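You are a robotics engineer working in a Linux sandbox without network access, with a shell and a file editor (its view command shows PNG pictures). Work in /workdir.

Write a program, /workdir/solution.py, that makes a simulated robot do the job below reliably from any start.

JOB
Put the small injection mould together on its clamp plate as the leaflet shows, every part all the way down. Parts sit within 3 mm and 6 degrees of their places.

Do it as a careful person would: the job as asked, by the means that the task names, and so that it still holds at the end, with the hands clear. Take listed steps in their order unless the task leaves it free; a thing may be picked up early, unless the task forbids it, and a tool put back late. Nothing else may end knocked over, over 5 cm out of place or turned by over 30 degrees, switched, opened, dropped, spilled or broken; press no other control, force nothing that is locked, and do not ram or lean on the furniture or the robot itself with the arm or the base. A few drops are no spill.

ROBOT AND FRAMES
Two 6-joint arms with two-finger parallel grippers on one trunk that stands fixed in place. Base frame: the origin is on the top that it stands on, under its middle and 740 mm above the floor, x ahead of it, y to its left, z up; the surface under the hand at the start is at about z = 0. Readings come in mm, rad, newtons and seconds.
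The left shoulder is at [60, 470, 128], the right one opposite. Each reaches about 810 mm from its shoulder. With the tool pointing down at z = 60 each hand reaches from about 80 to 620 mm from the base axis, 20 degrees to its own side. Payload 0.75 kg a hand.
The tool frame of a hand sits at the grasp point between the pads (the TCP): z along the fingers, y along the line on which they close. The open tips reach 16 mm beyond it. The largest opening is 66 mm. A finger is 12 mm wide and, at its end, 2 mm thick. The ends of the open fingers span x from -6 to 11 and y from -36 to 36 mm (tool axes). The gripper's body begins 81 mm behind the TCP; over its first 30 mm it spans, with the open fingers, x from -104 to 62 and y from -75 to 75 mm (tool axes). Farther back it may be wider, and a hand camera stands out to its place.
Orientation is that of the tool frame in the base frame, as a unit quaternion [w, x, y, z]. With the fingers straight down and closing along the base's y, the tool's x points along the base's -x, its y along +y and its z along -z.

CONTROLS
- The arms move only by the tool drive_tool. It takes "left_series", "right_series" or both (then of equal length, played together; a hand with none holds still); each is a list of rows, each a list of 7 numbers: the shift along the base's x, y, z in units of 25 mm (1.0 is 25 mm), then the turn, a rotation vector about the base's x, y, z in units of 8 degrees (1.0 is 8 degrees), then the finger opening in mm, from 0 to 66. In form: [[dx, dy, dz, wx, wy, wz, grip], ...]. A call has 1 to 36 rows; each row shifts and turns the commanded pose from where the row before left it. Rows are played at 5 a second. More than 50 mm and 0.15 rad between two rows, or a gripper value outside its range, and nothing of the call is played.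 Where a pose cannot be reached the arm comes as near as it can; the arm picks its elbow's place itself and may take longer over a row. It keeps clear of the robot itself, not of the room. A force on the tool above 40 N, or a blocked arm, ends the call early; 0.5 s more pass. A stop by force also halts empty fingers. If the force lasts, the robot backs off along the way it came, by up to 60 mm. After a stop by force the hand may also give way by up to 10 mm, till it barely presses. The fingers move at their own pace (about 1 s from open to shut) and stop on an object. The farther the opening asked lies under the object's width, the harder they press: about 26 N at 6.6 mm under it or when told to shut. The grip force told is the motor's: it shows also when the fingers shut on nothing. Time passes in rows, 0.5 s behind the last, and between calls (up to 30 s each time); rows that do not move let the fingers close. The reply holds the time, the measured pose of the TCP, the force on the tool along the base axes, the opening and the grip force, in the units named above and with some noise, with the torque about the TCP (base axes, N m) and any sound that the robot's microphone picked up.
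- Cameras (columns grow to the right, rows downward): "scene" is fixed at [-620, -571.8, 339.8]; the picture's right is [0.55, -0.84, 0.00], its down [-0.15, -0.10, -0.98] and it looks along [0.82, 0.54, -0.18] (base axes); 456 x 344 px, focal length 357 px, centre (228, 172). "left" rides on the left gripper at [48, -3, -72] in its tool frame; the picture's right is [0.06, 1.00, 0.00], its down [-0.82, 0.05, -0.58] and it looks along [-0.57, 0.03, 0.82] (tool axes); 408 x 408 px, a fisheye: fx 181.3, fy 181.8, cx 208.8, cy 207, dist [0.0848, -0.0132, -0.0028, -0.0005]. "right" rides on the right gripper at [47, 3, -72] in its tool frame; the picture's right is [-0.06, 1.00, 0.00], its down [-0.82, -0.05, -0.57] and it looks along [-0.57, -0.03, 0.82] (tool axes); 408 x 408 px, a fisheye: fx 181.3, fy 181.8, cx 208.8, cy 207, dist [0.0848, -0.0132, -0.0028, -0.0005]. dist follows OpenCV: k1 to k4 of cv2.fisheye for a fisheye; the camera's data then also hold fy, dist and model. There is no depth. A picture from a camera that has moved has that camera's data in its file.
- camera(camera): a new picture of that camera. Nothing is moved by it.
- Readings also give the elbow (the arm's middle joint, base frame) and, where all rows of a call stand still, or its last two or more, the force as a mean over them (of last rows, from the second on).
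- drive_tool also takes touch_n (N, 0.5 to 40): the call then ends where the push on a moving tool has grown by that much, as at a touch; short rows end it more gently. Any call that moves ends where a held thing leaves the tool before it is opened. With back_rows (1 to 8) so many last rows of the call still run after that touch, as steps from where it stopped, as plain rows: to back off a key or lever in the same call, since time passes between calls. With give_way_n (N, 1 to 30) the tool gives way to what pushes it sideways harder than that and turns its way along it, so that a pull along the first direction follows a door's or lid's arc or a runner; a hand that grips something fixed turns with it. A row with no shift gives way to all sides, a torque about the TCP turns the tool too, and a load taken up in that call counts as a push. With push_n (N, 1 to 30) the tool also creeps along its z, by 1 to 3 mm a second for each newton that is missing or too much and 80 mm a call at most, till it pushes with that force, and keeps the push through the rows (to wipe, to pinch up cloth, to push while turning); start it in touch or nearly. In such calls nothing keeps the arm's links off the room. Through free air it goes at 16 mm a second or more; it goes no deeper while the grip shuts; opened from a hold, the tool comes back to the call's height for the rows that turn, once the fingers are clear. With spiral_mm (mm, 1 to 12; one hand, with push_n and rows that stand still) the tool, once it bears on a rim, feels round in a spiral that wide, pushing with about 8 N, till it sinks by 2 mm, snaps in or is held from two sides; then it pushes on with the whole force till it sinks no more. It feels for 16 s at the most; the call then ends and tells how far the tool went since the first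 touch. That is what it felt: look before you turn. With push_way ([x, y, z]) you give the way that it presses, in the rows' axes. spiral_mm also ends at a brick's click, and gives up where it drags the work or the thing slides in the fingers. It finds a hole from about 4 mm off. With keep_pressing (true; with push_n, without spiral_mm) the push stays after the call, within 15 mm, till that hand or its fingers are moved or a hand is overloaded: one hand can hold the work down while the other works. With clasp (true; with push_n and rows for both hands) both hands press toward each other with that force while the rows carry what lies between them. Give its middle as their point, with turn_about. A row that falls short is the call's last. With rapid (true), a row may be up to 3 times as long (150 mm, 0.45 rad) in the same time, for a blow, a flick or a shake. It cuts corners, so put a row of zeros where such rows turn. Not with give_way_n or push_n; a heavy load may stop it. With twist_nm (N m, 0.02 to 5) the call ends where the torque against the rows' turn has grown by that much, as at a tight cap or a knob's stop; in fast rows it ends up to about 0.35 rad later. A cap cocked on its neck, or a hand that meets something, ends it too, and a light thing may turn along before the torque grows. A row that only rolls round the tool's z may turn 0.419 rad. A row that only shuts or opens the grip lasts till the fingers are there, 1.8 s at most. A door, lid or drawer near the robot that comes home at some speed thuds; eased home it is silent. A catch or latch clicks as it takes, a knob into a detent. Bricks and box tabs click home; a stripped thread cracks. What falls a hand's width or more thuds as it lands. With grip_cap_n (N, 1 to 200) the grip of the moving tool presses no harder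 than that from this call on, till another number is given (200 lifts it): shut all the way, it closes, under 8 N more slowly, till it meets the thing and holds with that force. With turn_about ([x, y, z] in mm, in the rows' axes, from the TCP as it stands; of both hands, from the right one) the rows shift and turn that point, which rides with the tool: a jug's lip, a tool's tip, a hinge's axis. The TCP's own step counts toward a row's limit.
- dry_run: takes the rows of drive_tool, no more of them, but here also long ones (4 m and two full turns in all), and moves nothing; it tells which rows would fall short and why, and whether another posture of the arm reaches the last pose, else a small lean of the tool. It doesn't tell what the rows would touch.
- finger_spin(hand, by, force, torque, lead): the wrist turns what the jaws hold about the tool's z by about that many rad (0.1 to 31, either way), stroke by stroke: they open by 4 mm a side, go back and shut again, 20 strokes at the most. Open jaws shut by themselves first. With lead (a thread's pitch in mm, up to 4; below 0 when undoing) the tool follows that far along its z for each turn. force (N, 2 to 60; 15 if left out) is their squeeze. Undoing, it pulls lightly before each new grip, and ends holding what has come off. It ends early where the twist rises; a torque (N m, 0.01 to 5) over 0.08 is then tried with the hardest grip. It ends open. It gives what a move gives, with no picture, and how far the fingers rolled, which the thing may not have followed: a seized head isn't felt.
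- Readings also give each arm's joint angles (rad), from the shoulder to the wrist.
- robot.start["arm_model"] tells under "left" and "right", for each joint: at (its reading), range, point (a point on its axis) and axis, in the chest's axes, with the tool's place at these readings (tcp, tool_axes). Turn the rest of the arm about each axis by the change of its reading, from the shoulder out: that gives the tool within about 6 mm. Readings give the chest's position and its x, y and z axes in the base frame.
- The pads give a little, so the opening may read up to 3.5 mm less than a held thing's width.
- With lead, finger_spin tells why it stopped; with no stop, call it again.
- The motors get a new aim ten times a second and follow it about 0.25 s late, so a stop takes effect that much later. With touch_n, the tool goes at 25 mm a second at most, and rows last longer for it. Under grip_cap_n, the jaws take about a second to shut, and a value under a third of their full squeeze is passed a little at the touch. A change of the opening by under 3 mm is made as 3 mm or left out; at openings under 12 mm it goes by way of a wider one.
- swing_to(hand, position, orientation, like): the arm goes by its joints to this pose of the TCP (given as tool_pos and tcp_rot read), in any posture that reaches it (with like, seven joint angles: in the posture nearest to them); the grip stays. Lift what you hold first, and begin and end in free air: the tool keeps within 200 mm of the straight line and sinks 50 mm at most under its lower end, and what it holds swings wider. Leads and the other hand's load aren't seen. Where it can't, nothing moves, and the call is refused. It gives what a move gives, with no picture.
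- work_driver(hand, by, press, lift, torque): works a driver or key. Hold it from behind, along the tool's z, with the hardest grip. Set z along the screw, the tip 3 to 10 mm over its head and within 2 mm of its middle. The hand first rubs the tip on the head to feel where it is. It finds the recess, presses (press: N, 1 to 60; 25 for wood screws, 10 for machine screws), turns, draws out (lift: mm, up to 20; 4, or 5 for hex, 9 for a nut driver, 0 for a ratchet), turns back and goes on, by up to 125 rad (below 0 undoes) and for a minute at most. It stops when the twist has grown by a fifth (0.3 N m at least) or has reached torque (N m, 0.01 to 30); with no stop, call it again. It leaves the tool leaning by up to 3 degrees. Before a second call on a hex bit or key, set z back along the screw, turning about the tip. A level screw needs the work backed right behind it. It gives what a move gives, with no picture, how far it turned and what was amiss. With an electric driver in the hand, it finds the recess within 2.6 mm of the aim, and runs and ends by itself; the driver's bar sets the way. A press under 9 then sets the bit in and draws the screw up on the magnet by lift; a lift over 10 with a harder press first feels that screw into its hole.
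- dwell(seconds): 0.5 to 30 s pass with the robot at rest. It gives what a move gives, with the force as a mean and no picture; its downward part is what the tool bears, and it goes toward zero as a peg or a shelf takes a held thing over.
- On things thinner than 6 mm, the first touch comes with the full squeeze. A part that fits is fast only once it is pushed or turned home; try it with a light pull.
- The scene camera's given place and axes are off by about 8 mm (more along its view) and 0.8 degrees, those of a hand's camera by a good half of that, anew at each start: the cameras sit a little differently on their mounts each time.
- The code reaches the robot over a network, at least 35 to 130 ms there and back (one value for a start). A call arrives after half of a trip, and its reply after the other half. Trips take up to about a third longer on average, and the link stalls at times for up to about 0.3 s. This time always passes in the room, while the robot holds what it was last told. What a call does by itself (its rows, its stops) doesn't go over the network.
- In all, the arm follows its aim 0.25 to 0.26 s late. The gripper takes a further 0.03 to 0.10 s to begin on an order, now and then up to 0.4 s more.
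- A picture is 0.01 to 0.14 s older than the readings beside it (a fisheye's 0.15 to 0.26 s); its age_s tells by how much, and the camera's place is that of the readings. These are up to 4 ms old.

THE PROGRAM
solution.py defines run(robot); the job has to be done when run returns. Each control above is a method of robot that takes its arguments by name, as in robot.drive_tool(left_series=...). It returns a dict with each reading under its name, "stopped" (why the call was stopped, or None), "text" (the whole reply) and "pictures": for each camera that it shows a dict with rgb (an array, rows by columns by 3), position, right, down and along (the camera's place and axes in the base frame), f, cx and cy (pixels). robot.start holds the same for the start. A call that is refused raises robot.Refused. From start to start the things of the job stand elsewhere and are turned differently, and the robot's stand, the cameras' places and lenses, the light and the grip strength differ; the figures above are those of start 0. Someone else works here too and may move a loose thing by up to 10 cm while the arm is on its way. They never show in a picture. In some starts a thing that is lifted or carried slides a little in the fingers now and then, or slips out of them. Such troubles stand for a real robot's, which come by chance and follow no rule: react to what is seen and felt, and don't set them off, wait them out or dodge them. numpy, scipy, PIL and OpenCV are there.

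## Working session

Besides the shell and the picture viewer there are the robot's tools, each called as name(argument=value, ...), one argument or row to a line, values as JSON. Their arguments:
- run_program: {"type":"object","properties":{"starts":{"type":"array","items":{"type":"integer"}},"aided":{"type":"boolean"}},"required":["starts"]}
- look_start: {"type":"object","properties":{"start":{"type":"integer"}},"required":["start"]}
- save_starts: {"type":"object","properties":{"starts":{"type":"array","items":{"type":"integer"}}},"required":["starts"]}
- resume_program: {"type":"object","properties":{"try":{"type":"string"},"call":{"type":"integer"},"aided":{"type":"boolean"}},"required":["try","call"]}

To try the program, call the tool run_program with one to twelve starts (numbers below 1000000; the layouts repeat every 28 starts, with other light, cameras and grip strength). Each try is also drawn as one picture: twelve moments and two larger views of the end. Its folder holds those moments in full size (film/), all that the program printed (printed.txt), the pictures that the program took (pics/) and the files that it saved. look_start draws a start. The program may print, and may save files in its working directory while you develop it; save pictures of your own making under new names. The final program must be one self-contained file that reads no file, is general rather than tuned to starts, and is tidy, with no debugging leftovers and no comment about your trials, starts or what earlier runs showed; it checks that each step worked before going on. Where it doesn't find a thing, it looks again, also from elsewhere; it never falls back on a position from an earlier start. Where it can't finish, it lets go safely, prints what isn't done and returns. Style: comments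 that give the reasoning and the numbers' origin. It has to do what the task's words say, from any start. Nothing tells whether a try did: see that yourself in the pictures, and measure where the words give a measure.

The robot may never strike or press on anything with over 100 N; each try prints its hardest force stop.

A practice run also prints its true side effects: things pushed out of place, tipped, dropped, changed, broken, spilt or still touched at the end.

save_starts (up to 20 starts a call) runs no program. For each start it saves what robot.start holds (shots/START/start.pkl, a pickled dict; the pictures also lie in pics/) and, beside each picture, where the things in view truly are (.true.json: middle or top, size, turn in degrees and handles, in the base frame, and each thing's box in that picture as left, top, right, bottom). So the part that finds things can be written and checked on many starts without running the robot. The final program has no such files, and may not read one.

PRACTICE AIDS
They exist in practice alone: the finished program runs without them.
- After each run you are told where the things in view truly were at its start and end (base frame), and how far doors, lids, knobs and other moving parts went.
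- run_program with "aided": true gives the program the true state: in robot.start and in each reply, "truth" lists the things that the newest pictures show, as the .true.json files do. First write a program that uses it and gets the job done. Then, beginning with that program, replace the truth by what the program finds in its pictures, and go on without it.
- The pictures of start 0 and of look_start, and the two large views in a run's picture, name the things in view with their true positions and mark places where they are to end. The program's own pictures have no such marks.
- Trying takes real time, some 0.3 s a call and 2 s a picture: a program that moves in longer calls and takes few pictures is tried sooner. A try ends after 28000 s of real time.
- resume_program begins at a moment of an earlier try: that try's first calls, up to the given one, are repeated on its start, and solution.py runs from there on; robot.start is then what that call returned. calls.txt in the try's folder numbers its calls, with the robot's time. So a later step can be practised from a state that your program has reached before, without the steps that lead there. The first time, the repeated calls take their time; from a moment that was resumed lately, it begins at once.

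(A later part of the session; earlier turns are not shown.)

```bash
cd /workdir && cat src/p5_arm.py src/p6_plan.py
```

```text
# ---------------------------------------------------------------------------------------------
# Moving an arm
# ---------------------------------------------------------------------------------------------

class Failed(Exception):
    """A step did not work out."""


# The joints' ranges from the arm model, less a margin; the elbow stays 0.3 rad off straight.
LOWEST = np.array([-2.9, -1.72, 0.5, -2.8, 0.35, -2.9])
HIGHEST = np.array([2.9, 1.15, 3.0, 2.8, 2.13, 2.9])
WAIST, SHOULDER, ELBOW, WRIST = 0, 1, 2, 4
HEAVY = np.isin(range(6), (SHOULDER, ELBOW))
TOUCH = 20  # N: friction that turns about changes the force's reading by up to 16 N
GIVE = np.array([0, 1 / 265e3, 1 / 227e3, 0, 0, 0])  # rad for each N mm, measured by pressing


class Arm(Hand):
    """Moves by joints, since friction acts joint by joint: each trails its aim by a lag that
    depends on the way it turns, and stands still while the aim lies between the two lags."""

    def __init__(self, robot, world, name):
        self.robot, self.name = robot, name
        self.read(robot.start)
        super().__init__(world, name, self.q, camera_pose(robot.start["pictures"][name]))
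        self.aim, self.synced, self.stopped, self.grip = self.q.copy(), False, None, OPEN
        # The lags as measured, with no overhang; they are relearned as the arm moves.
        self.lag = np.array([[-3, 0, -3, -3, -3, -3], [3, 12, 13, 3, 5, 3]]) / 1000

    def read(self, reply):
        side = -SIDE[self.name]
        q = np.delete(reply[self.name + "_joint angles"], 2) * (side, 1, 1, side, 1, side)
        # The angles are rounded to 1 mrad, the tool's place to 0.1 mm: both together are finer.
        tool, twists = forward(self.name, q)
        rows = (adjoint(shift(*-tool[:3, 3])) @ twists)[:3]
        miss = reply[self.name + "_tool_pos"] - tool[:3, 3]
        self.q = q + rows.T @ np.linalg.solve(rows @ rows.T + 170 ** 2 * np.eye(3), miss)
        self.gap = reply[self.name + "_finger_gap"]

    def lags(self, q):
        """Reading less aim for each joint, as it turns up and as it turns down. The shoulder's
        two grow by 6 and 33 mrad for each 300 mm that the arm's weight hangs out."""
        overhang = UPPER_ARM * np.sin(q[1] + CRANK) + 0.6 * FOREARM * np.sin(q[1] + q[2])
        return self.lag + np.outer([0.006, 0.033], np.eye(6)[SHOULDER]) * overhang / 300

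    def reaches(self, tool, margin=0.0):
        """The readings for this pose of the tool, or None if the joints can't get there."""
        q = self.joints_for(tool)
        within = q is not None and np.all((q > LOWEST + margin) & (q < HIGHEST - margin))
        return q if within else None

    def play(self, aims, **options):
        """One row for each aim and one at rest. Returns whether all were played in full."""
        steps = [self.aim]
        for aim in aims:
            # A jump across the lags can make a row longer than its 50 mm or 0.15 rad.
            a, b = forward(self.name, steps[-1])[0], forward(self.name, aim)[0]
            n = max(norm(b[:3, 3] - a[:3, 3]) / 46, norm(rotvec(a[:3, :3].T @ b[:3, :3])) / 0.14)
            steps.extend(np.linspace(steps[-1], aim, int(n) + 2)[1:])
        tools = [forward(self.name, q)[0] for q in steps + steps[-1:]]
        rows = [[*(b - a)[:3, 3] / 25, *rotvec(b[:3, :3] @ a[:3, :3].T) / (8 * DEG), self.grip]
                for a, b in zip(tools, tools[1:])]
        for series in np.array_split(rows, (len(rows) + 35) // 36):
            try:
                reply = self.robot.drive_tool(**{self.name + "_series": series.tolist()}, **options)
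            except self.robot.Refused as refusal:
                self.aim, self.synced = self.q.copy(), False
                raise Failed("a move was refused") from refusal
            self.read(reply)
            self.stopped = reply["stopped"]
            if self.stopped or "out of reach" in reply["text"] or "short" in reply["text"]:
                self.aim, self.synced = self.q.copy(), False  # the robot now aims about where it is
                self.sync()
                self.check_load()
                return False
        self.aim = steps[-1].copy()
        self.check_load()
        return True

    def check_load(self):
        """Fingers that have closed well under a held part's width have lost it."""
        body = self.load()
        if body and self.gap < width_in(body.shape, body.local) - 7:
            body.drop(body.pose())
            raise Failed(f"the {body.shape.name} has slipped from the fingers")

    def sync(self):
        """Rows count from the robot's own aim, which is not told; a swing sets it outright."""
        aim, side = self.q - self.lags(self.q).mean(0), -SIDE[self.name]
        tool = forward(self.name, aim)[0]
        try:
            self.read(self.robot.swing_to(
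                hand=self.name, position=tool[:3, 3].tolist(),
                like=np.insert(aim * (side, 1, 1, side, 1, side), 2, 0).tolist(),
                orientation=np.roll(Rotation.from_matrix(tool[:3, :3]).as_quat(), 1).tolist()))
        except self.robot.Refused:
            return
        self.aim, self.synced = aim, True

    def move(self, path, pace=30.0, touch=False):
        """Follow joint waypoints at so many mm a row, easing in and out, with the lags added.
        With touch, something may be in the way. Returns whether it got through."""
        path = np.vstack([self.q, path])
        tools = [forward(self.name, q)[0] for q in path]
        # A turn of 0.1 rad counts as 30 mm, which keeps both within a row's limits.
        lengths = [max(norm(b[:3, 3] - a[:3, 3]), 300 * np.abs(q - p).max(),
                       300 * norm(rotvec(a[:3, :3].T @ b[:3, :3]))) + 1e-6
                   for a, b, p, q in zip(tools, tools[1:], path, path[1:])]
        ends = np.r_[0, np.cumsum(lengths)]
        n = int(ends[-1] / pace) + 3
        speed = np.minimum(1, np.minimum(np.arange(n) + 0.5, n - 0.5 - np.arange(n)) / 2.5)
        along = np.r_[0, np.cumsum(speed)] / speed.sum() * ends[-1]
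        points = np.array([np.interp(along, ends, column) for column in path.T]).T
        aims, lag, way = [], self.resting_lag(), np.zeros(6)
        for point, ahead in zip(points[1:], [*points[4:], *points[-1:].repeat(3, axis=0)]):
            # A joint takes up its slack only for a way that is worth it.
            step = ahead - points[len(aims)]
            way = np.where(np.abs(step) > 0.003, np.sign(step), way)
            lag = np.select([way > 0, way < 0], self.lags(point), lag)
            aims.append(point - lag)
        if touch:
            return self.play(aims, touch_n=TOUCH)
        if not self.play(aims):
            return False
        if self.synced:
            # A load shifts both lags alike; the rest is friction, on the side that was tried.
            way *= np.abs(points[-1] - points[0]) > 0.008
            surprise = np.select([way > 0, way < 0], self.q - self.aim - self.lags(self.q), 0)
            self.lag += surprise * (0.25 + 0.25 * np.array([way > 0, way < 0]))
        return True

    def resting_lag(self):
        """For a joint that is to stand: well inside its two lags, where nothing shakes it loose."""
        low, high = self.lags(self.q)
        inset, lag = np.minimum((high - low) / 2, 0.008), self.q - self.aim
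        return np.clip(lag, low + inset, high - inset)

    def nudge(self, change):
        """Turn waist and wrist by small angles. A joint that sticks breaks loose by a jump of
        several mrad, but shaken with a fading swing it lands within 1 or 2 mrad."""
        shaken, before = change != 0, self.q
        aim = self.q + change - np.where(shaken, self.lag.mean(0), self.resting_lag())
        swing = np.array([8, 0, 0, 15, 22, 15]) / 1000 * shaken  # several times each joint's lag
        if self.play([aim + swing * k for k in (1.2, -1.1, 0.9, -0.75, 0.6, -0.45, 0.3, -0.15, 0)]):
            self.lag += 0.6 * shaken * (self.q - self.aim - self.lag.mean(0))
            # A heavy joint that crept was not resting between its lags: they lie that way.
            self.lag += 1.2 * HEAVY * (self.q - before)

    def line(self, tool, start=None):
        """Waypoints on the straight line to a pose, as far as it lies within reach."""
        start = self.pose() if start is None else start
        twist = to_twist(inverse(start) @ tool)
        path = []
        for part in np.linspace(0, 1, int(norm(twist[:3]) / 10) + 2)[1:]:
            q = self.reaches(start @ from_twist(twist * part), -0.04)
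            if q is not None:
                path.append(q)
        if not path:
            raise Failed("a pose is out of reach")
        return path

        self.grip = float(np.clip(opening, 0, OPEN))
        self.play([self.aim])

    def press(self, stages, enough=np.inf):
        """Press straight down. Each stage has a force, and a radius in mm by which waist and wrist
        circle meanwhile; it lasts for as long as the hand gets any deeper, up to a depth that is
        enough. Shoulder and elbow are wound up like springs by the torque that the force takes. A
        mere shift of the aim would let them give way, and so tilt the hand and drag it sideways."""
        start, depth = self.pose(), 0.0
        radius = norm((start[:3, 3] - shoulder_of(self.name))[:2])
        for force, sway in stages:
            angles = np.arange(14 if sway else 1) * np.pi / 4
            circle = sway * (np.outer(np.cos(angles), np.eye(6)[WAIST]) / radius
                             + np.outer(np.sin(angles), np.eye(6)[WRIST]) / HAND)
            circle[-3:] *= np.linspace(0.75, 0.25, len(circle[-3:]))[:, None]
            for _ in range(4):
                if depth > enough:
                    break
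                q = self.joints_for(shift(z=-depth) @ start)
                aim = (q - self.rates(shift(*PAD)) * GIVE * force
                       - np.where(HEAVY, self.lags(q)[0], self.lags(q).mean(0)))
                self.play([*np.linspace(self.aim, aim, 5)[1:], *(aim + circle), aim])
                before, depth = depth, start[2, 3] - self.pose()[2, 3]
                note("   press", force, sway, depth)
                if depth < before + 0.6:
                    break
        self.sync()

    def look(self):
        """Take a picture. Returns the bodies that it confirms."""
        reply = self.robot.camera(camera=self.name)
        return self.world.see(self, reply["pictures"][self.name], self.gap)

    def correction(self, carried, goal, lever, still=(ELBOW,)):
        """How to bring a frame that rides on the tool to a goal while some joints stay still:
        the change of the joints, how high the frame is over the goal, and the miss sideways
        that is left if the shoulder alone turns."""
        tool, twists = forward(self.name, self.q + self.offset())
        now = tool @ carried
        # A tilt of 3 degrees is given for 1 mm; a turn counts by the lever of the outermost hole.
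        weights = np.array([1, 1, 1, 20, 20, lever])
        rows = weights[:, None] * (adjoint(inverse(now)) @ twists)
        miss = weights * to_twist(inverse(now) @ goal)
        left = miss - rows[:, SHOULDER] * miss[2] / rows[2, SHOULDER]
        rows[:, still] = 0
        change = np.linalg.solve(rows.T @ rows + np.eye(6), rows.T @ miss)
        return change, -miss[2], norm(left[[0, 1, 5]])

    def rates(self, carried):
        """How fast a frame that rides on the tool rises with each joint."""
        tool, twists = forward(self.name, self.q + self.offset())
        return (adjoint(shift(*-(tool @ carried)[:3, 3])) @ twists)[2]

    def sunk(self, carried, depth):
        """The path that lowers a frame on the tool by turning the shoulder alone."""
        return [self.q - np.eye(6)[SHOULDER] * depth / self.rates(carried)[SHOULDER]]

    def line_up(self, carried, goal, lever, tolerance):
        """Stop about 6 mm over a goal, where a turn of the shoulder alone leads to it. Shoulder
        and elbow land up to 4 mm off, so the last is done by waist and wrist."""
        tool = goal @ inverse(carried)
        q = self.reaches(tool, -0.04)
        if q is None:
            raise Failed("a pose is out of reach")
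        radius = norm((goal[:3, 3] - shoulder_of(self.name))[:2])
        q[SHOULDER] -= 7 / radius
        for _ in range(5):
            change, height, miss = self.correction(carried, goal, lever)
            lean = norm(rotvec(self.pose(self.q + change)[:3, :3].T @ tool[:3, :3]))
            if miss > 8 or lean > 1.0 * DEG or height > 20:
                self.move(self.line(self.pose(q)), 10)
            elif not 2.5 < height < 13:
                self.move(self.sunk(carried, height - 7), 4)
            else:
                break
            if self.stopped:
                raise Failed("the hand has met something")
        for attempt in range(6):
            # The waist's long lever makes it coarse: it is left alone once it is near.
            near = attempt and abs(self.correction(carried, goal, lever)[0][WAIST]) * radius < 1.5
            still = (WAIST, ELBOW) if near else (ELBOW,)
            change, _, miss = self.correction(carried, goal, lever, still)
            change[SHOULDER] = 0
            if miss < tolerance and np.abs(change[3:5]).max() < 0.014:
                break
            effect = np.abs(change) * (radius, 0, 0, HAND, HAND, max(lever, 20))
            self.nudge(change * (effect > tolerance / 3))


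# ---------------------------------------------------------------------------------------------
# Planning: how to hold a part, and how to get from here to there
# ---------------------------------------------------------------------------------------------

TRAVEL = 135.0  # the height of the lowest point under way: the finished mould is 118 mm tall


def gripper_points(gap):
    """Points on the gripper in tool axes, and the room that each should have: the fingers are
    placed by sight to about 2 mm, while the body's place and size are known less well."""
    # A finger widens with the distance d from its end as its edges do in the camera's picture.
    d = np.r_[0:40:3, 40:98:6][:, None]
    finger = np.vstack([np.hstack([x, y, 16 - d])
                        for x in (-1 - 0.37 * d, 4 - 0.08 * d, 9 + 0.2 * d)
                        for y in (0.1 * d, 3 + 0.44 * d)])
    # The body, by the robot's description.
    body = grid(np.linspace(-104, 62, 18), np.linspace(-75, 75, 16), (-81, -111, -150))
    body = body[(body[:, 2] == -81) | (np.abs(body[:, 1]) == 75) | (np.abs(body[:, 0] + 21) > 82)]
    # The camera, taken as a box 28 mm wide and 20 deep behind its lens.
    camera = grid(*[np.linspace(-14, 14, 5)] * 2, (0, -20)) @ turn(-35 * DEG * Y).T + (48, 0, -72)
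    points = np.vstack([on_finger(finger, gap, 1), on_finger(finger, gap, -1), body, camera])
    return points, np.r_[np.tile(2.5 + d[:, 0] / 30, 12), [10] * len(body), [5] * len(camera)]


def distance_to_robot(points):
    """How far points are from the fixed parts of the robot, as measured in pictures: a post with
    a pole that leans back, and the arms' feet."""
    foot, top = np.array([0, 0, 60.0]), np.array([-110, 0, 560.0])
    along = np.clip((points - foot) @ (top - foot) / norm(top - foot) ** 2, 0, 1)
    pole = norm(points - foot - along[:, None] * (top - foot), axis=1) - 22
    feet = np.hypot(points[:, 0] - 60, np.abs(points[:, 1]) - 470) - 106
    post = norm(points[:, :2], axis=1) - 47
    return np.minimum(pole, np.maximum(np.minimum(post, feet), points[:, 2] - 62))


def lack_of_room(world, tool, points, room, held=None):
    """By how many mm the gripper's points, at worst, have less room than they should."""
    points = apply(tool, points)
    lack = (room - distance_to_robot(points)).max()
    for body in world.bodies:
        if body.known() and body is not held and not isinstance(body.parent, Hand):
            local = apply(inverse(body.pose()), points)
            near = ((local[:, 2] < body.shape.height + 15)
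                    & (norm(local[:, :2], axis=1) < body.shape.radius + 15))
            if near.any():
                lack = max(lack, (room[near] - body.shape.distance(local[near])).max())
    return max(0.0, lack)


def past_the_work(points):
    """The cost of reaching out of the work's area, 140 mm to either side of the table's middle at
    x = 130. It is small over a margin of 50 mm. Beyond that the leaflet may stand, which leans
    back by 0.7 mm for each mm of its 265 mm height."""
    beyond = np.abs(points[:, 0] - 130) - 140 - 0.7 * points[:, 2]
    depth = np.max(beyond, where=points[:, 2] < 280, initial=0)
    return depth / 40 + max(0, depth - 50) / 2


def envelope(arm):
    """Points on the gripper and under its load, and the room that each should have under way."""
    points, room = gripper_points(arm.gap)
    if arm.load():
        length, width, _ = arm.load().shape.outline
        under = grid(np.linspace(-0.5, 0.5, 13) * length, np.linspace(-0.5, 0.5, 5) * width, [0])
        points = np.vstack([points, apply(arm.load().local, under)])
        room = np.r_[room, [10] * len(under)]
    return points, room + 4


def vantage(arm, q, body, slant=None):
    """Joints from which a body shows past the fingers and their load: q with the waist and the
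    last joint turned, which leaves the arm's sag as it is. To tell the body's height, the view
    has to slant: by so many mm aside for each mm down."""
    points, room = envelope(arm)
    radius = norm((arm.pose(q)[:3, 3] - shoulder_of(arm.name))[:2])

    def lack(joints):
        tool = arm.pose(joints)
        return lack_of_room(arm.world, tool, points, room) + 2 * past_the_work(apply(tool, points))

    best = np.inf, q
    moves = grid(range(-160, 161, 20), (0, -30, 30, -60, 60, -90, 90) if arm.load() else (0,))
    for effort, aside, roll in sorted((abs(a) / 50 + abs(r) / 20, a, r) for a, r in moves):
        there = q + np.array([aside / radius, 0, 0, 0, 0, roll * DEG])
        camera = arm.pose(there) @ arm.camera.local
        ray = apply(body.pose(), Z * body.shape.height / 2) - camera[:3, 3]
        tangent = norm(ray[:2]) / -ray[2]
        cost = effort + (15 * abs(tangent - slant) if slant else 0)
        if cost < best[0] and tangent < 1 and abs(there[5]) < HIGHEST[5]:
            cost += max(lack(q + (there - q) * part) for part in (0.33, 0.67, 1))
            if cost < best[0]:
                cost += 30 * ramp(arm.world.share_from(arm, there, body), 0.55, 0.0)
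                best = min(best, (cost, there), key=lambda option: option[0])
    return best[1]


def route(arm, goal):
    """Joint waypoints to a goal: straight there if that is clear, else by way of open space."""
    points, room = envelope(arm)
    side, ways = SIDE[arm.name], [[]]
    for x, y, z in (200, 250, 200), (200, 150, 230), (230, 300, 260), (120, 260, 220):
        via = arm.reaches(pose(hand_down(-side * 70 * DEG), (x, side * y, z)))
        if via is not None:
            ways += [[via], [np.r_[via[:5], arm.q[5]], np.r_[via[:5], goal[5]]]]
    best = np.inf, None
    for way in ways:
        corners = [arm.q, *way, goal]
        path = np.vstack([np.linspace(a, b, int(np.abs(b - a).max() / 0.06) + 2)[1:]
                          for a, b in zip(corners, corners[1:])])
        lack = 0
        for q in path[1:-1]:
            tool = arm.pose(q)
            # Things may have been moved unseen, so all should stay over the pillars' 107 mm.
            lack += (lack_of_room(arm.world, tool, points, room)
                     + max(0, 112 - apply(tool, points)[:, 2].min())
                     + 0.3 * past_the_work(apply(tool, points)))
        if lack == 0:
            return path
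        best = min(best, (lack + 0.3 * len(path), path), key=lambda b: b[0])
    return best[1]


def holding(shape, yaw, pitch):
    """The tool's pose in the frame of a part that it holds."""
    height = GRIPS[shape][1] + 4 + 3 * abs(pitch)
    # Held in its very middle, the ejector plate would bring the camera down on a pillar.
    aside = -6 if shape is EJECTOR else 0
    return pose(hand_down(yaw, pitch), Z * height) @ shift(*-PAD) @ shift(aside)


def stand_cost(arm, place, grip, opening, rise, held=None):
    """What speaks against holding a part at a place with this grip, and raising it from there.
    All costs count in mm of room that the gripper lacks."""
    tool = place @ grip
    low, high = arm.reaches(tool, 0.02), arm.reaches(shift(z=rise) @ tool, 0.02)
    if low is None or high is None or norm(low - high, np.inf) > 1.2:
        return np.inf
    points, room = gripper_points(min(OPEN, opening))
    lack = max(lack_of_room(arm.world, tool, points, room, held),
               (room - distance_to_robot(apply(shift(z=rise) @ tool, points))).max(),
               (room - apply(tool, points)[:, 2])[room > 4].max())
    wrist = tool[:3, 3] - HAND * tool[:3, 2] - shoulder_of(arm.name)
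    # An arm is hard to steer when it is twisted, stretched out or close to its own axis.
    awkward = (0.15 * low[5] ** 2 + 0.5 * low[3] ** 2 + 3 * ramp(high[ELBOW], 0.85, 0.5)
               + 3 * ramp(norm(wrist[:2]), 180, 60)
               + 3 * ramp(norm((tool[:3, 3] - shoulder_of(arm.name))[:2]), 160, 80))
    return awkward + lack + 0.5 * lack ** 2 + past_the_work(apply(tool, points))


def free_spots(world, body, near):
    """Poses on the table where a part has room all round, the nearest to a point first."""
    spots = grid(range(0, 261, 20), range(-340, 341, 20), [0])
    room = np.minimum(distance_to_robot(spots) - 40, 300 - spots[:, 0])
    for other in world.bodies:
        if other.known() and other is not body and not isinstance(other.parent, Hand):
            room = np.minimum(room, other.shape.distance(apply(inverse(other.pose()), spots)))
    cost = norm(spots[:, :2] - near, axis=1) + 8 * np.maximum(0, body.shape.radius + 30 - room)
    return [flat(x, y, yaw_of(body.pose())) for x, y, _ in spots[np.argsort(cost)]]


def best_plan(arm, body, here, seats, by_ends=False):
    """The cheapest way for an arm to take a part from here to one of some seats: its cost, the
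    seat, and the tool's pose in the part's frame at picking and in the seat's frame at placing.
    Both grips have the same pitch, but most parts may arrive turned about their axis."""
    shape = body.shape
    yaws = np.arange(90 if by_ends else 0, 360, 15 if shape.round else 180) * DEG
    width = width_in(shape, flat(0, 0, yaws[0]))
    one_way = shape is not shape.part and shape.part not in (SPRING, SPACER)
    best = np.inf, None, None, None
    for pitch in np.array([0, 8, -8, 16, -16, 24, -24, 32, -32, 40, -40]) * DEG:
        base = (pitch / (14 * DEG)) ** 2
        if base > best[0]:
            break
        takes = np.array([holding(shape, yaw, pitch) for yaw in yaws])
        picks = base + np.array([stand_cost(arm, here, grip, width + 16, TRAVEL - here[2, 3], body)
                                 for grip in takes])
        for seat, yaw in itertools.product(seats, yaws) if picks.min() < best[0] else ():
            put = holding(shape, yaw, pitch)
            rise = OVER - seat[2, 3] if tilt_of(seat) < 0.5 else TRAVEL
            turns = Rotation.from_matrix((inverse(seat @ put) @ here @ takes)[:, :3, :3])
            costs = (picks + turns.magnitude() * (0.2 if shape.round else 1.5)
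                     + stand_cost(arm, seat, put, width + 9, rise, body))
            costs[one_way & (yaws != yaw)] = np.inf
            if costs.min() < best[0]:
                best = costs.min(), seat, takes[costs.argmin()], put
    return best
```

```bash
cd /workdir && ls runs/038_start2029 runs/038_start2029/film; tail -60 runs/038_start2029/notes.txt | cut -c1-260; tail -30 runs/038_start2029/calls.txt | cut -c1-200
```

```text
runs/038_start2029:
calls.txt
film
film.png
log.pkl
notes.txt
pics
printed.txt
solution.py

runs/038_start2029/film:
00_0s.png
01_30s.png
02_60s.png
03_87s.png
04_112s.png
05_146s.png
06_198s.png
07_249s.png
08_310s.png
09_387s.png
10_518s.png
11_639s.png
    candidate -1 [152.54 -56.26  77.87] 97.48 0.62 0.73 0.041704763 30 0.61 1.27
    candidate -1 [-36.63  49.06   0.  ] 0.00 0.63 0.72 0.5671807 32 1.00 0.98
  look 238 l clpl:0.89/1.0 coin?:0.28/0.5
FAILED the core insert is not where it was
ODD 239 None ["left hand out of reach, approached as far as the arm can: row 32 (row 32: the arm would meet the robot's body; short by 5.0 mm and 0.0 rad)"]
    candidate -1 [152.47 -56.42  77.87] 97.50 0.85 0.91 0.1904414 33 0.77 0.91
    candidate -1 [152.43 -56.44  85.87] 97.50 0.60 0.69 0.21352233 36 1.00 0.57
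    candidate -1 [-39.63  49.72   0.  ] 0.00 0.77 0.81 0.5088436 37 1.00 1.72
    candidate -1 [-39.81  51.61   0.  ] 0.00 0.78 0.82 0.50516146 38 1.00 1.83
    candidate 3 [-36.07  50.86   0.  ] -157.26 0.54 0.61 0.50530076 36 1.00 1.48
    candidate 3 [-36.07  50.86   0.  ] 22.74 0.80 0.92 0.49512696 36 1.00 1.00
  look 242 l clpl:0.86/1.2 capl:0.88/0.7 pabl:0.81/1.5 coin:0.80/1.0
cost 96.06 [np.float64(391.4), np.float64(702.0), np.float64(416.5), np.float64(96.5)]
PLAN core insert -20.00 left RELAY pitch 24.00 at [-34.48  49.11  -0.82] posture 3 to (array([100., 120.,   0.]), 0) clamp [150.16 -36.39]
  look 244 l clpl:0.89/0.6 capl:0.95/0.3 coin:0.75/1.1
  look 246 l coin:0.62/1.6
ODD 249 None ["left hand out of reach, approached as far as the arm can: row 2 (row 2: the arm would meet the robot's body; short by 5.0 mm and 0.035 rad)"]
ODD 251 None ["left hand out of reach, approached as far as the arm can: row 2 (row 2: the arm would meet the robot's body; short by 5.0 mm and 0.017 rad)"]
pick off [ 0.5   1.13  0.12  0.75 -0.35  0.39]
ODD 255 None ["left hand out of reach, approached as far as the arm can: row 1 (row 1: the arm would meet the robot's body; short by 9.0 mm and 0.017 rad)"]
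ODD 257 None ["left hand out of reach, approached as far as the arm can: row 1 (row 1: the arm would meet the robot's body; short by 8.0 mm and 0.017 rad)"]
ODD 259 None ["left hand out of reach, approached as far as the arm can: row 1 (row 1: the arm would meet the robot's body; short by 6.0 mm and 0.017 rad)"]
ODD 261 None ["left hand out of reach, approached as far as the arm can: row 3 (row 3: the arm would meet the robot's body; short by 5.0 mm and 0.0 rad)"]
ODD 263 None ["left hand out of reach, approached as far as the arm can: row 1 (row 1: the arm would meet the robot's body; short by 10.0 mm and 0.017 rad)"]
ODD 265 None ["left hand out of reach, approached as far as the arm can: row 2 (row 2: the arm would meet the robot's body; short by 3.0 mm and 0.0 rad)"]
ODD 267 None ["left hand out of reach, approached as far as the arm can: row 1 (row 1: the arm would meet the robot's body; short by 11.0 mm and 0.017 rad)"]
ODD 269 None ["left hand out of reach, approached as far as the arm can: row 1 (row 1: the arm would meet the robot's body; short by 9.0 mm and 0.017 rad)"]
FAILED the arm was stopped on its way up
ODD 271 None ["left hand out of reach, approached as far as the arm can: row 1 (row 1: the arm would meet the robot's body; short by 11.0 mm and 0.017 rad)"]
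ODD 273 None ["left hand out of reach, approached as far as the arm can: row 1 (row 1: the arm would meet the robot's body; short by 9.0 mm and 0.017 rad)"]
ODD 275 None ["left hand out of reach, approached as far as the arm can: row 1 (row 1: the arm would meet the robot's body; short by 10.0 mm and 0.017 rad)"]
ODD 277 None ["left hand out of reach, approached as far as the arm can: row 3 (row 3: the arm would meet the robot's body; short by 5.0 mm and 0.0 rad)"]
ODD 279 None ["left hand out of reach, approached as far as the arm can: row 1 (row 1: the arm would meet the robot's body; short by 10.0 mm and 0.017 rad)"]
ODD 281 None ["left hand out of reach, approached as far as the arm can: row 3 (row 3: the arm would meet the robot's body; short by 5.0 mm and 0.0 rad)"]
ODD 283 None ["left hand out of reach, approached as far as the arm can: row 1 (row 1: the arm would meet the robot's body; short by 10.0 mm and 0.017 rad)"]
ODD 285 None ["left hand out of reach, approached as far as the arm can: row 1 (row 1: the arm would meet the robot's body; short by 8.0 mm and 0.017 rad)"]
ODD 287 None ["left hand out of reach, approached as far as the arm can: row 1 (row 1: the arm would meet the robot's body; short by 11.0 mm and 0.017 rad)"]
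ODD 289 None ["left hand out of reach, approached as far as the arm can: row 1 (row 1: the arm would meet the robot's body; short by 9.0 mm and 0.017 rad)"]
ODD 291 None ["left hand out of reach, approached as far as the arm can: row 1 (row 1: the arm would meet the robot's body; short by 11.0 mm and 0.017 rad)"]
ODD 293 None ["left hand out of reach, approached as far as the arm can: row 3 (row 3: the arm would meet the robot's body; short by 4.0 mm and 0.0 rad)"]
ODD 295 None ["left hand out of reach, approached as far as the arm can: row 1 (row 1: the arm would meet the robot's body; short by 10.0 mm and 0.017 rad)"]
ODD 297 None ["left hand out of reach, approached as far as the arm can: row 3 (row 3: the arm would meet the robot's body; short by 5.0 mm and 0.0 rad)"]
ODD 299 None ["left hand out of reach, approached as far as the arm can: row 1 (row 1: the arm would meet the robot's body; short by 10.0 mm and 0.017 rad)"]
ODD 301 None ["left hand out of reach, approached as far as the arm can: row 1 (row 1: the arm would meet the robot's body; short by 9.0 mm and 0.017 rad)"]
ODD 303 None ["left hand out of reach, approached as far as the arm can: row 1 (row 1: the arm would meet the robot's body; short by 10.0 mm and 0.017 rad)"]
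ODD 305 None ["left hand out of reach, approached as far as the arm can: row 1 (row 1: the arm would meet the robot's body; short by 9.0 mm and 0.017 rad)"]
ODD 307 None ["left hand out of reach, approached as far as the arm can: row 1 (row 1: the arm would meet the robot's body; short by 10.0 mm and 0.017 rad)"]
ODD 309 None ["left hand out of reach, approached as far as the arm can: row 3 (row 3: the arm would meet the robot's body; short by 4.0 mm and 0.0 rad)"]
ODD 311 None ["left hand out of reach, approached as far as the arm can: row 1 (row 1: the arm would meet the robot's body; short by 10.0 mm and 0.017 rad)"]
ODD 313 None ["left hand out of reach, approached as far as the arm can: row 3 (row 3: the arm would meet the robot's body; short by 5.0 mm and 0.0 rad)"]
ODD 315 None ["left hand out of reach, approached as far as the arm can: row 1 (row 1: the arm would meet the robot's body; short by 11.0 mm and 0.017 rad)"]
ODD 317 None ["left hand out of reach, approached as far as the arm can: row 1 (row 1: the arm would meet the robot's body; short by 6.0 mm and 0.017 rad)"]
ODD 321 None ["left hand out of reach, approached as far as the arm can: row 1 (row 1: the arm would meet the robot's body; short by 7.0 mm and 0.017 rad)"]
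ODD 323 None ["left hand out of reach, approached as far as the arm can: row 1 (row 1: the arm would meet the robot's body; short by 4.0 mm and 0.0 rad)"]
ODD 325 None ["left hand out of reach, approached as far as the arm can: row 1 (row 1: the arm would meet the robot's body; short by 7.0 mm and 0.017 rad)"]
ODD 327 None ["left hand out of reach, approached as far as the arm can: row 3 (row 3: the arm would meet the robot's body; short by 3.0 mm and 0.0 rad)"]
ODD 329 None ["left hand out of reach, approached as far as the arm can: row 1 (row 1: the arm would meet the robot's body; short by 8.0 mm and 0.017 rad)"]
ODD 331 None ["left hand out of reach, approached as far as the arm can: row 2 (row 2: the arm would meet the robot's body; short by 3.0 mm and 0.0 rad)"]
ODD 333 None ["left hand out of reach, approached as far as the arm can: row 1 (row 1: the arm would meet the robot's body; short by 8.0 mm and 0.017 rad)"]
ODD 335 None ["left hand out of reach, approached as far as the arm can: row 1 (row 1: the arm would meet the robot's body; short by 7.0 mm and 0.017 rad)"]
307 612.6 s drive_tool
308 613.4 s swing_to
309 614.6 s drive_tool
310 615.4 s swing_to
311 616.2 s drive_tool
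312 617.0 s swing_to
313 618.2 s drive_tool
314 619.1 s swing_to
315 619.9 s drive_tool
316 620.7 s swing_to
317 621.6 s drive_tool
318 622.4 s swing_to
319 624.2 s drive_tool
320 625.4 s drive_tool
321 626.2 s drive_tool
322 627.0 s swing_to
323 627.9 s drive_tool
324 628.7 s swing_to
325 629.5 s drive_tool
326 630.4 s swing_to
327 631.5 s drive_tool
328 632.4 s swing_to
329 633.2 s drive_tool
330 634.0 s swing_to
331 635.0 s drive_tool
332 635.9 s swing_to
333 636.7 s drive_tool
334 637.5 s swing_to
335 638.3 s drive_tool
336 639.1 s swing_to
```

```bash
cd /workdir && cat src/p2_model.py
```

```text
# ---------------------------------------------------------------------------------------------
# The things. Each frame lies in the middle of the underside, x along the mould's length.
# The sizes are measured from camera pictures of the parts.
# ---------------------------------------------------------------------------------------------

class Shape:
    """A box and upright cylinders (x, y, radius, bottom, top), which hide what is behind them,
    and rims (x, y, radius, height): the circles that show as edges. Polished steel mirrors its
    surroundings and often shows no edge: so do all pins, and a round part below the height foot."""

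    def __init__(self, name, colour, box=None, cylinders=(), rims=(), outline=None, foot=0):
        self.name, self.colour, self.box, self.foot, self.part = name, colour, box, foot, self
        self.cylinders, self.rims, self.rest = list(cylinders), list(rims), np.eye(4)
        self.round = box is None
        # Length, width and height of the silhouette that the colour search looks for.
        self.outline = outline or box
        self.height = max([box[2] if box else 0] + [c[4] for c in cylinders] + [r[3] for r in rims])
        self.radius = norm(self.outline[:2]) / 2 if box else self.outline[0] / 2

    def edges(self, eye, step):
        """Points on the edges as seen from eye, their directions, and whether each is a main
        edge, one that can be counted on."""
        pieces = []

        def line(a, b, main):
            a, b = np.array(a, float), np.array(b, float)
            n = max(1, int(norm(b - a) / step))
            along = (np.arange(n)[:, None] + 0.5) / n
            pieces.append((a + (b - a) * along, np.tile((b - a) / norm(b - a), (n, 1)), [main] * n))

        if self.box:
            length, width, height = self.box
            corners = np.array([(1, 1), (-1, 1), (-1, -1), (1, -1)]) * (length / 2, width / 2)
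            for a, b in zip(corners, np.roll(corners, 1, axis=0)):
                line((*a, 0), (*b, 0), True)
                line((*a, height), (*b, height), True)
                line((*a, 0), (*a, height), True)
        for x, y, r, bottom, top in self.cylinders:
            distance = np.hypot(eye[0] - x, eye[1] - y)
            for side in (-1, 1) if distance > 1.2 * r else ():
                a = np.arctan2(eye[1] - y, eye[0] - x) + side * np.arccos(r / distance)
                at = (x + r * np.cos(a), y + r * np.sin(a))
                line((*at, bottom), (*at, top), self.round and bottom >= self.foot)
        for x, y, r, z in self.rims:
            n = max(10, int(2 * np.pi * r / step))
            a = (np.arange(n) + 0.5) * 2 * np.pi / n
            pieces.append((np.c_[x + r * np.cos(a), y + r * np.sin(a), 0 * a + z],
                           np.c_[-np.sin(a), np.cos(a), 0 * a],
                           [self.round and z >= self.foot] * n))
        return [np.concatenate(column) for column in zip(*pieces)]

    def hides(self, eye, points, grown):
        """Which points lie behind the shape, grown by so many mm, as seen from eye."""
        ray = points - eye
        ray[np.abs(ray) < 1e-9] = 1e-9
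        spans = []
        if self.box:
            high = np.array(self.box) * (0.5, 0.5, 1) + grown
            a, b = (np.r_[-high[:2], -grown] - eye) / ray, (high - eye) / ray
            spans.append((np.minimum(a, b).max(1), np.maximum(a, b).min(1)))
        for x, y, r, bottom, top in self.cylinders:
            out = eye[:2] - (x, y)
            square, mixed = (ray[:, :2] ** 2).sum(1), ray[:, :2] @ out
            root = np.sqrt(np.maximum(mixed ** 2 - square * (out @ out - (r + grown) ** 2), 0))
            a, b = (bottom - grown - eye[2]) / ray[:, 2], (top + grown - eye[2]) / ray[:, 2]
            spans.append((np.maximum((-mixed - root) / square, np.minimum(a, b)),
                          np.minimum((-mixed + root) / square, np.maximum(a, b))))
        return np.any([(enter < leave) & (enter < 1) & (leave > 0) for enter, leave in spans], 0)

    def distance(self, points):
        """How far points lie outside the shape, at least."""
        gaps = [np.maximum(norm(points[:, :2] - (x, y), axis=1) - r, points[:, 2] - top - 2)
                for x, y, r, _, top in self.cylinders]
        if self.box:
            gaps.append((np.abs(points) - np.array(self.box) * (0.5, 0.5, 1)).max(1))
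        return np.min(gaps, axis=0)


class Mould:
    """The clamp plate with the parts that sit on it so far. To the cameras they are one thing,
    which is still known when a held plate hides most of it."""

    def __init__(self):
        self.name, self.round, self.radius, self.height = CLAMP.name, False, CLAMP.radius, OVER - 10
        self.part, self.parts = self, [(CLAMP, np.zeros(3))]

    def edges(self, eye, step):
        pieces = []
        for part, at in self.parts:
            points, directions, main = part.edges(eye - at, 1.3 * step)
            # Round parts have the most play on their seats.
            pieces.append((points + at, directions, main & (not part.round)))
        return [np.concatenate(column) for column in zip(*pieces)]

    def hides(self, eye, points, grown):
        return np.any([part.hides(eye - at, points - at, grown) for part, at in self.parts], axis=0)

    def distance(self, points):
        return np.min([part.distance(points - at) for part, at in self.parts], axis=0)


class Tipped:
    """A part that has fallen over, taken as a thing of its own, to be gripped along its y.
    rest is the part's pose in it. Set down in the pose righted, it comes to lie a step nearer
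    to upright. Lying round parts show their outline at the height of the axis, the foot."""

    def __init__(self, part, rest, outline, tips, righted=None, foot=0):
        self.part, self.rest, self.outline, self.foot, self.round = part, rest, outline, foot, False
        self.name, self.colour, self.box = part.name, part.colour, None
        self.height, self.radius, self.tips = outline[2], norm(outline[:2]) / 2, tips
        self.righted = inverse(rest) if righted is None else righted

    def edges(self, eye, step):
        points, directions, main = self.part.edges(apply(inverse(self.rest), eye), step)
        return apply(self.rest, points), directions @ self.rest[:3, :3].T, main | self.part.round

    def hides(self, eye, points, grown):
        upright = inverse(self.rest)
        return self.part.hides(apply(upright, eye), apply(upright, points), grown)

    def distance(self, points):
        return self.part.distance(apply(inverse(self.rest), points))


def pair(x, y, *rest):
    return [(x, y, *rest), (-x, -y, *rest)]


DOWELS = pair(0, 17) + pair(62, 19) + pair(62, -19)
CLAMP = Shape("clamp plate", "grey", (190, 84, 16),
              pair(62, 0, 5, 16, 102.5) + [(x, y, 3, 16, 23) for x, y in DOWELS],
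              pair(62, 0, 3, 107) + [(x, y, 2, 24) for x, y in DOWELS])
EJECTOR = Shape("ejector pin plate", "red", (94, 52, 14),
                pair(20, 0, 2.5, 14, 77) + pair(38, 0, 3.5, 14, 62.5),
                pair(0, 17, 3.4, 14) + pair(20, 0, 1.6, 78) + pair(38, 0, 2.3, 64))
SPRING = Shape("return spring", "blue", None, [(0, 0, 7.7, 0, 30)],
               [(0, 0, 7.7, 0), (0, 0, 7.7, 30), (0, 0, 4.9, 30)], (15.4, 15.4, 30))
SPACER = Shape("spacer block", "black", (24, 56, 44), (), [(0, 0, 5.4, 44)] + pair(0, 19, 3.4, 44))
CORE = Shape("core plate", "grey", (150, 56, 20), (),
             pair(62, 0, 5.35, 20) + pair(38, 0, 4.3, 20) + pair(20, 0, 11, 20)
             + pair(62, 0, 5.35, 0) + pair(38, 0, 4.3, 0) + pair(20, 0, 3, 0))
INSERT = Shape("core insert", "copper", None, [(0, 0, 10.5, 0, 10), (0, 0, 6.5, 10, 23.5)],
               [(0, 0, 10.5, 0), (0, 0, 10.5, 10), (0, 0, 6.2, 24), (0, 0, 2.9, 24)], (21, 21, 12))
CAVITY = Shape("cavity plate", "yellow", (150, 56, 22), (),
               pair(62, 0, 5.35, 22) + [(0, 0, 6, 22), (0, 0, 6, 0)]
               + pair(62, 0, 5.35, 0) + pair(20, 0, 8, 0))
BUSH = Shape("sprue bush", "grey", None,
             [(0, 0, 5.5, 0, 22), (0, 0, 13, 22, 34.5), (0, 0, 11.7, 34.5, 36)],
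             [(0, 0, 13, 22), (0, 0, 13, 34.5), (0, 0, 11.7, 36), (0, 0, 7.1, 36)],
             (26, 26, 36), foot=34)
RING = Shape("locating ring", "black", None, [(0, 0, 26, 0, 11)],
             [(0, 0, 26, 0), (0, 0, 26, 11), (0, 0, 13.4, 11)], (52, 52, 11))
BLOCK = Shape("parts block", "white", (124, 40, 26))
# Where the springs and the bush stand in the parts block's pockets.
POCKETS = {SPRING: [shift(-42, 0, 16), shift(-4, 0, 16)], BUSH: [shift(38, 0, 12)]}

# Where a part is gripped: its width there, and how far over its underside the fingertips stay.
GRIPS = {EJECTOR: (52, 5), SPRING: (15.4, 17), SPACER: (56, 26), CORE: (56, 5), INSERT: (13, 14),
         CAVITY: (56, 6), BUSH: (26, 25.5), RING: (52, 3.5)}
LYING, ON_EDGE = turn(90 * DEG * Y), turn(-90 * DEG * X)


def tipped_plate(plate):
    """A plate on its long edge, on its end and, unless pins prevent that, on its face. It is
    turned about the line on which the fingers close, so each way up leads over its end."""
    length, width, height = plate.box
    yield Tipped(plate, pose(ON_EDGE, (0, -height / 2, width / 2)), (length, height, width),
                 width / 2 - 6, pose(LYING, Z * length / 2))
    yield Tipped(plate, pose(LYING, (-height / 2, 0, length / 2)), (height, width, length),
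                 length / 2 - 6)
    if not plate.cylinders:
        yield Tipped(plate, pose(LYING @ LYING, Z * height), plate.box,
                     5, pose(LYING.T, Z * length / 2))


# How fallen parts lie, as far as they can be righted.
TIPPED = [Tipped(SPRING, pose(LYING, (-15, 0, 7.7)), (30, 15.4, 12), 2.5, foot=4),
          Tipped(SPACER, pose(LYING, (-22, 0, 12)), (44, 56, 24), 8),
          Tipped(SPACER, pose(LYING @ turn(90 * DEG * Z), (-22, 0, 28)), (44, 24, 56), 30),
          Tipped(INSERT, pose(LYING, (-12, 0, 10.5)), (24, 21, 14), 4, foot=7),
          *tipped_plate(EJECTOR), *tipped_plate(CORE), *tipped_plate(CAVITY)]
POSTURES = {part: [part] + [shape for shape in TIPPED if shape.part is part] for part in GRIPS}
GRIPS.update({shape: (shape.outline[1], shape.tips) for shape in TIPPED})
# Where the fingertips press a part down: their opening, clear of pins and holes, and the height.
TOPS = {EJECTOR: (0, 14), SPRING: (10, 30), SPACER: (22, 44), CORE: (0, 20), INSERT: (16.5, 10),
        CAVITY: (22, 22), BUSH: (0, 36), RING: (36, 11)}
# The leaflet's steps: the part, the x and z of its underside on the clamp plate, and the height
# at which it meets the first pin or hole that guides it.
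STEPS = [(EJECTOR, 0, 16, 24), (SPRING, 38, 30, 80), (SPRING, -38, 30, 80),
         (SPACER, 62, 16, 107), (SPACER, -62, 16, 107), (CORE, 0, 60, 107),
         (INSERT, 20, 70, 94), (INSERT, -20, 70, 94), (CAVITY, 0, 80, 107),
         (BUSH, 0, 80.5, 102), (RING, 0, 102, 116)]
OVER = 128.0  # the height of a part's underside when it is brought over the pillars

OPEN = 66.0
PAD = np.array([3.5, 0, 12.0])  # the middle of the pads' last 8 mm, in tool axes

# A finger's edges as the hand camera sees them, in tool axes with y counted outward from half
# the opening: the end, the inner edge and the outer one.
FINGER_END = (8.8, -0.1, 16.2), (-0.6, -0.1, 16.1)
FINGER_INNER = (-0.6, -0.1, 16.1), (-23, 6, -45)
FINGER_OUTER = (8.8, 3, 16.2), (16.8, 21, -25)


def width_in(shape, grip):
    """How wide a part is between the fingers; grip is either's pose in the other's frame."""
    return GRIPS[shape][0] if shape.round or abs(grip[1, 1]) > 0.7 else shape.outline[0]


def on_finger(points, gap, side):
    return (np.array(points, float) + Y * gap / 2) * (1, side, 1)


class Fingers:
    """The empty fingers, followed like a part: they tell how the camera sits on the hand."""
    name, round, radius = "fingers", False, 60

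    def __init__(self, gap):
        points, directions, inward = [], [], []
        for line, n, into in (FINGER_END, 8, Y), (FINGER_INNER, 30, Y), (FINGER_OUTER, 24, -X):
            for side in -1, 1:
                a, b = on_finger(line, gap, side)
                points.append(a + (b - a) * (np.arange(n)[:, None] + 0.75) / (n + 0.5))
                directions += [(b - a) / norm(b - a)] * n
                inward += [into * (1, side, 1)] * n
        self.points, self.directions, self.inward = map(np.vstack, (points, directions, inward))

    def edges(self, eye, step):
        return self.points, self.directions, np.ones(len(self.points), bool)

    def guesses(self, picture, mount):
        """For each of several depths of the camera, the pose that best has the dark fingers
        inside these edges and something lighter outside."""
        light = cv2.GaussianBlur(np.log(picture.rgb.mean(2) + 8), (0, 0), 1.0)
        steps = np.arange(-14, 14.1, 1.0)
        for depth in range(-18, 19, 3):
            moves = grid(steps, steps, [depth])
            beside = [apply(inverse(mount), self.points + k * self.inward) for k in (1.2, -1.2)]
            inside, outside = (picture.at(light, picture.project(points - moves[:, None]))
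                               for points in beside)
            contrast = np.clip(outside - inside, -0.1, 0.4).mean(1)
            yield inverse(mount @ shift(*moves[contrast.argmax()]))
```

View /workdir/runs/038_start2029/film.png

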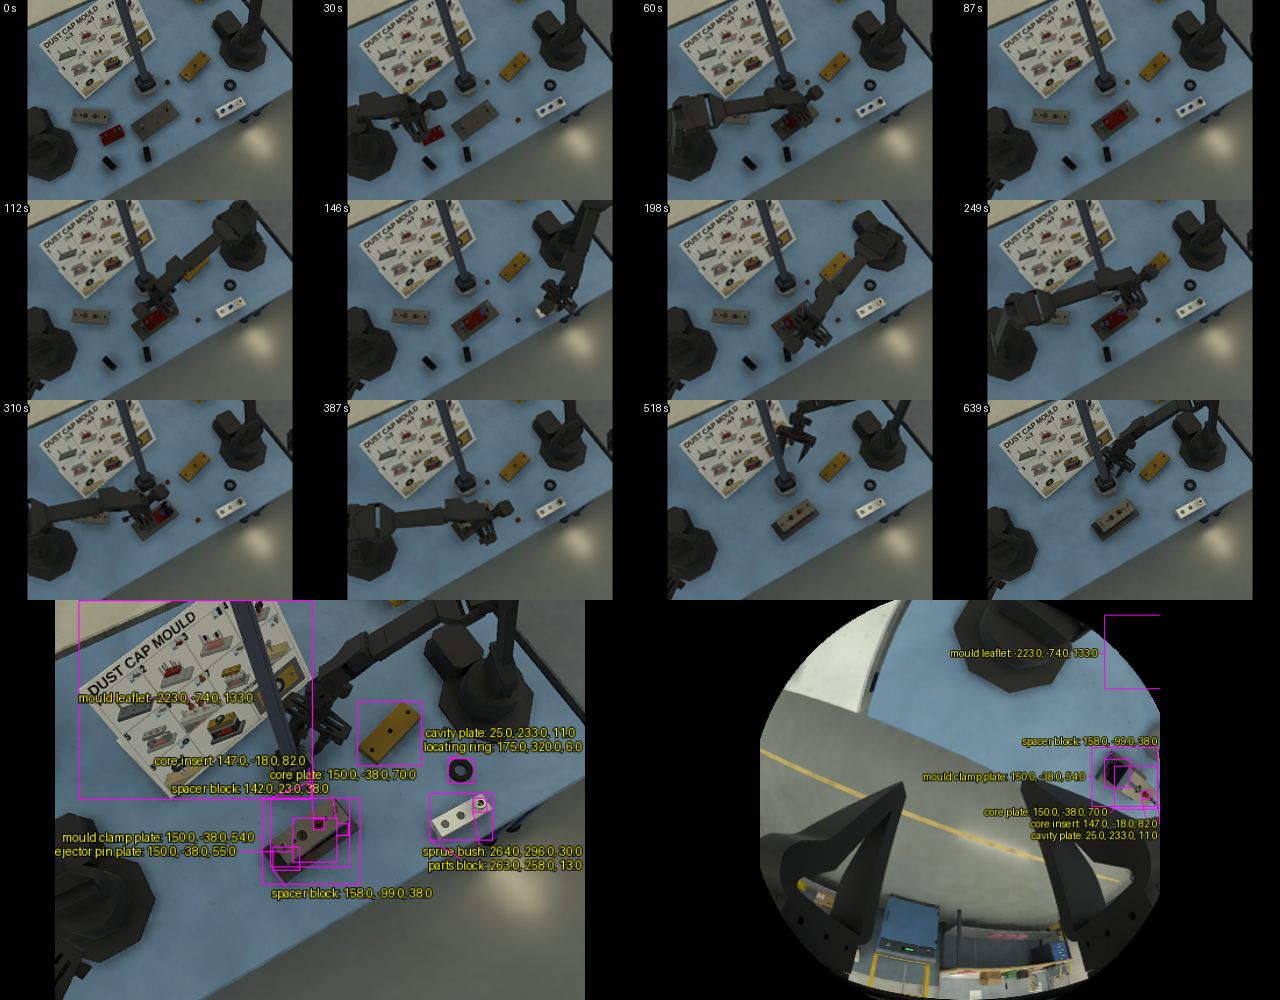

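```bash
cd /workdir && cat calls.py; python3 calls.py 038_start2029 246 272 | cut -c1-330
```

```text
from dv import *
LG=pickle.load(open(f'runs/{sys.argv[1]}/log.pkl','rb'));a,b=map(int,sys.argv[2:4]);n=0
for e in LG:
    if e[0]=='call':
        n=e[4]
        if a<=n<=b and e[1]!='camera':
            r=e[3];kw=e[2];h='left' if 'left_series' in kw or kw.get('hand')=='left' else 'right';q=unsign(h,r[h+'_joint angles'])
            print(n,e[1][:5],{k:v for k,v in kw.items() if k in('push_n','touch_n')},r[h+'_tool_pos'],'pitch %.0f'%((q[1]+q[2]+q[4]-np.pi)*1e3),r[h+'_force'],r[h+'_finger_gap'],r[h+'_grip_force'],'STOP' if r['stopped'] else '')
        if a<=n<=b and e[1]=='camera':
            print(n,'cam',[(t['name'][:9],t['centre'],t.get('tilt')) for t in e[3].get('truth',[]) if len(sys.argv)>4 and sys.argv[4] in t['name']])
    if e[0]=='note' and a<=n<=b and not e[1].startswith('  look'): print('      ',e[1][:100])
246 cam []
247 drive {} [-31.2, 59.1, 33.3] pitch -284 [-0.3, -1.0, 2.2] 40.0 0.1 
248 drive {} [-30.7, 61.0, 23.7] pitch -264 [0.6, 1.7, 2.2] 40.0 0.0 
249 drive {} [-30.0, 59.8, 24.3] pitch -268 [0.2, 1.5, 1.2] 40.0 0.1 
       ODD 249 None ["left hand out of reach, approached as far as the arm can: row 2 (row 2: the arm would
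250 swing {} [-31.1, 60.0, 24.3] pitch -269 [-0.3, 0.6, -1.2] 40.0 0.1 
251 drive {} [-32.2, 59.6, 24.3] pitch -273 [-0.5, 0.1, -0.3] 40.0 0.0 
       ODD 251 None ["left hand out of reach, approached as far as the arm can: row 2 (row 2: the arm would
252 swing {} [-32.0, 59.5, 24.4] pitch -273 [-0.6, 0.3, -0.5] 40.0 0.0 
253 drive {'touch_n': 20} [-31.5, 61.4, 17.0] pitch -257 [0.7, 3.4, 1.3] 40.0 0.1 
       pick off [ 0.5   1.13  0.12  0.75 -0.35  0.39]
254 drive {} [-31.7, 61.9, 16.5] pitch -255 [1.6, 5.2, 0.8] 23.8 33.2 
255 drive {} [-32.1, 61.9, 17.1] pitch -250 [2.5, 2.9, -2.0] 23.8 32.9 
       ODD 255 None ["left hand out of reach, approached as far as the arm can: row 1 (row 1: the arm would
256 swing {} [-31.9, 61.7, 17.2] pitch -250 [-0.2, -0.2, -0.9] 23.8 32.9 
257 drive {'touch_n': 20} [-32.3, 62.4, 16.9] pitch -248 [1.0, 2.7, -2.8] 23.8 32.6 
       ODD 257 None ["left hand out of reach, approached as far as the arm can: row 1 (row 1: the arm would
258 swing {} [-31.9, 62.1, 17.1] pitch -248 [0.6, -0.8, -0.6] 23.8 33.2 
259 drive {} [-32.1, 62.5, 17.6] pitch -246 [0.6, 0.0, -3.2] 23.8 32.8 
       ODD 259 None ["left hand out of reach, approached as far as the arm can: row 1 (row 1: the arm would
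260 swing {} [-31.8, 62.3, 17.7] pitch -246 [1.1, 1.7, -0.4] 23.8 32.8 
261 drive {'touch_n': 20} [-28.8, 62.3, 17.8] pitch -249 [-2.9, -5.0, -1.9] 23.8 33.3 
       ODD 261 None ["left hand out of reach, approached as far as the arm can: row 3 (row 3: the arm would
262 swing {} [-28.5, 61.9, 17.8] pitch -249 [0.6, 0.3, -1.9] 23.8 33.1 
263 drive {} [-28.6, 62.3, 17.8] pitch -247 [1.2, 2.8, -2.4] 23.8 33.2 
       ODD 263 None ["left hand out of reach, approached as far as the arm can: row 1 (row 1: the arm would
264 swing {} [-28.5, 62.3, 17.8] pitch -247 [0.7, -0.3, -0.8] 23.8 33.3 
265 drive {'touch_n': 20} [-28.6, 62.3, 17.8] pitch -247 [-0.7, -0.8, -2.2] 23.8 32.8 
       ODD 265 None ["left hand out of reach, approached as far as the arm can: row 2 (row 2: the arm would
266 swing {} [-28.5, 62.3, 17.8] pitch -247 [-0.2, 0.4, -0.6] 23.8 32.7 
267 drive {} [-28.6, 62.3, 17.8] pitch -247 [0.2, 2.1, -1.9] 23.8 32.8 
       ODD 267 None ["left hand out of reach, approached as far as the arm can: row 1 (row 1: the arm would
268 swing {} [-28.6, 62.3, 17.8] pitch -247 [0.7, -0.5, -0.8] 23.8 33.3 
269 drive {'touch_n': 20} [-28.6, 62.3, 17.8] pitch -247 [1.9, 1.9, -2.8] 23.8 32.6 
       ODD 269 None ["left hand out of reach, approached as far as the arm can: row 1 (row 1: the arm would
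270 swing {} [-28.6, 62.2, 17.8] pitch -247 [0.0, -0.4, -0.2] 23.8 33.1 
       FAILED the arm was stopped on its way up
271 drive {} [-28.6, 62.3, 17.8] pitch -247 [0.7, 2.4, -1.4] 23.8 33.1 
       ODD 271 None ["left hand out of reach, approached as far as the arm can: row 1 (row 1: the arm would
272 swing {} [-28.6, 62.2, 17.8] pitch -247 [-0.5, -0.6, -0.7] 23.8 33.0 
```

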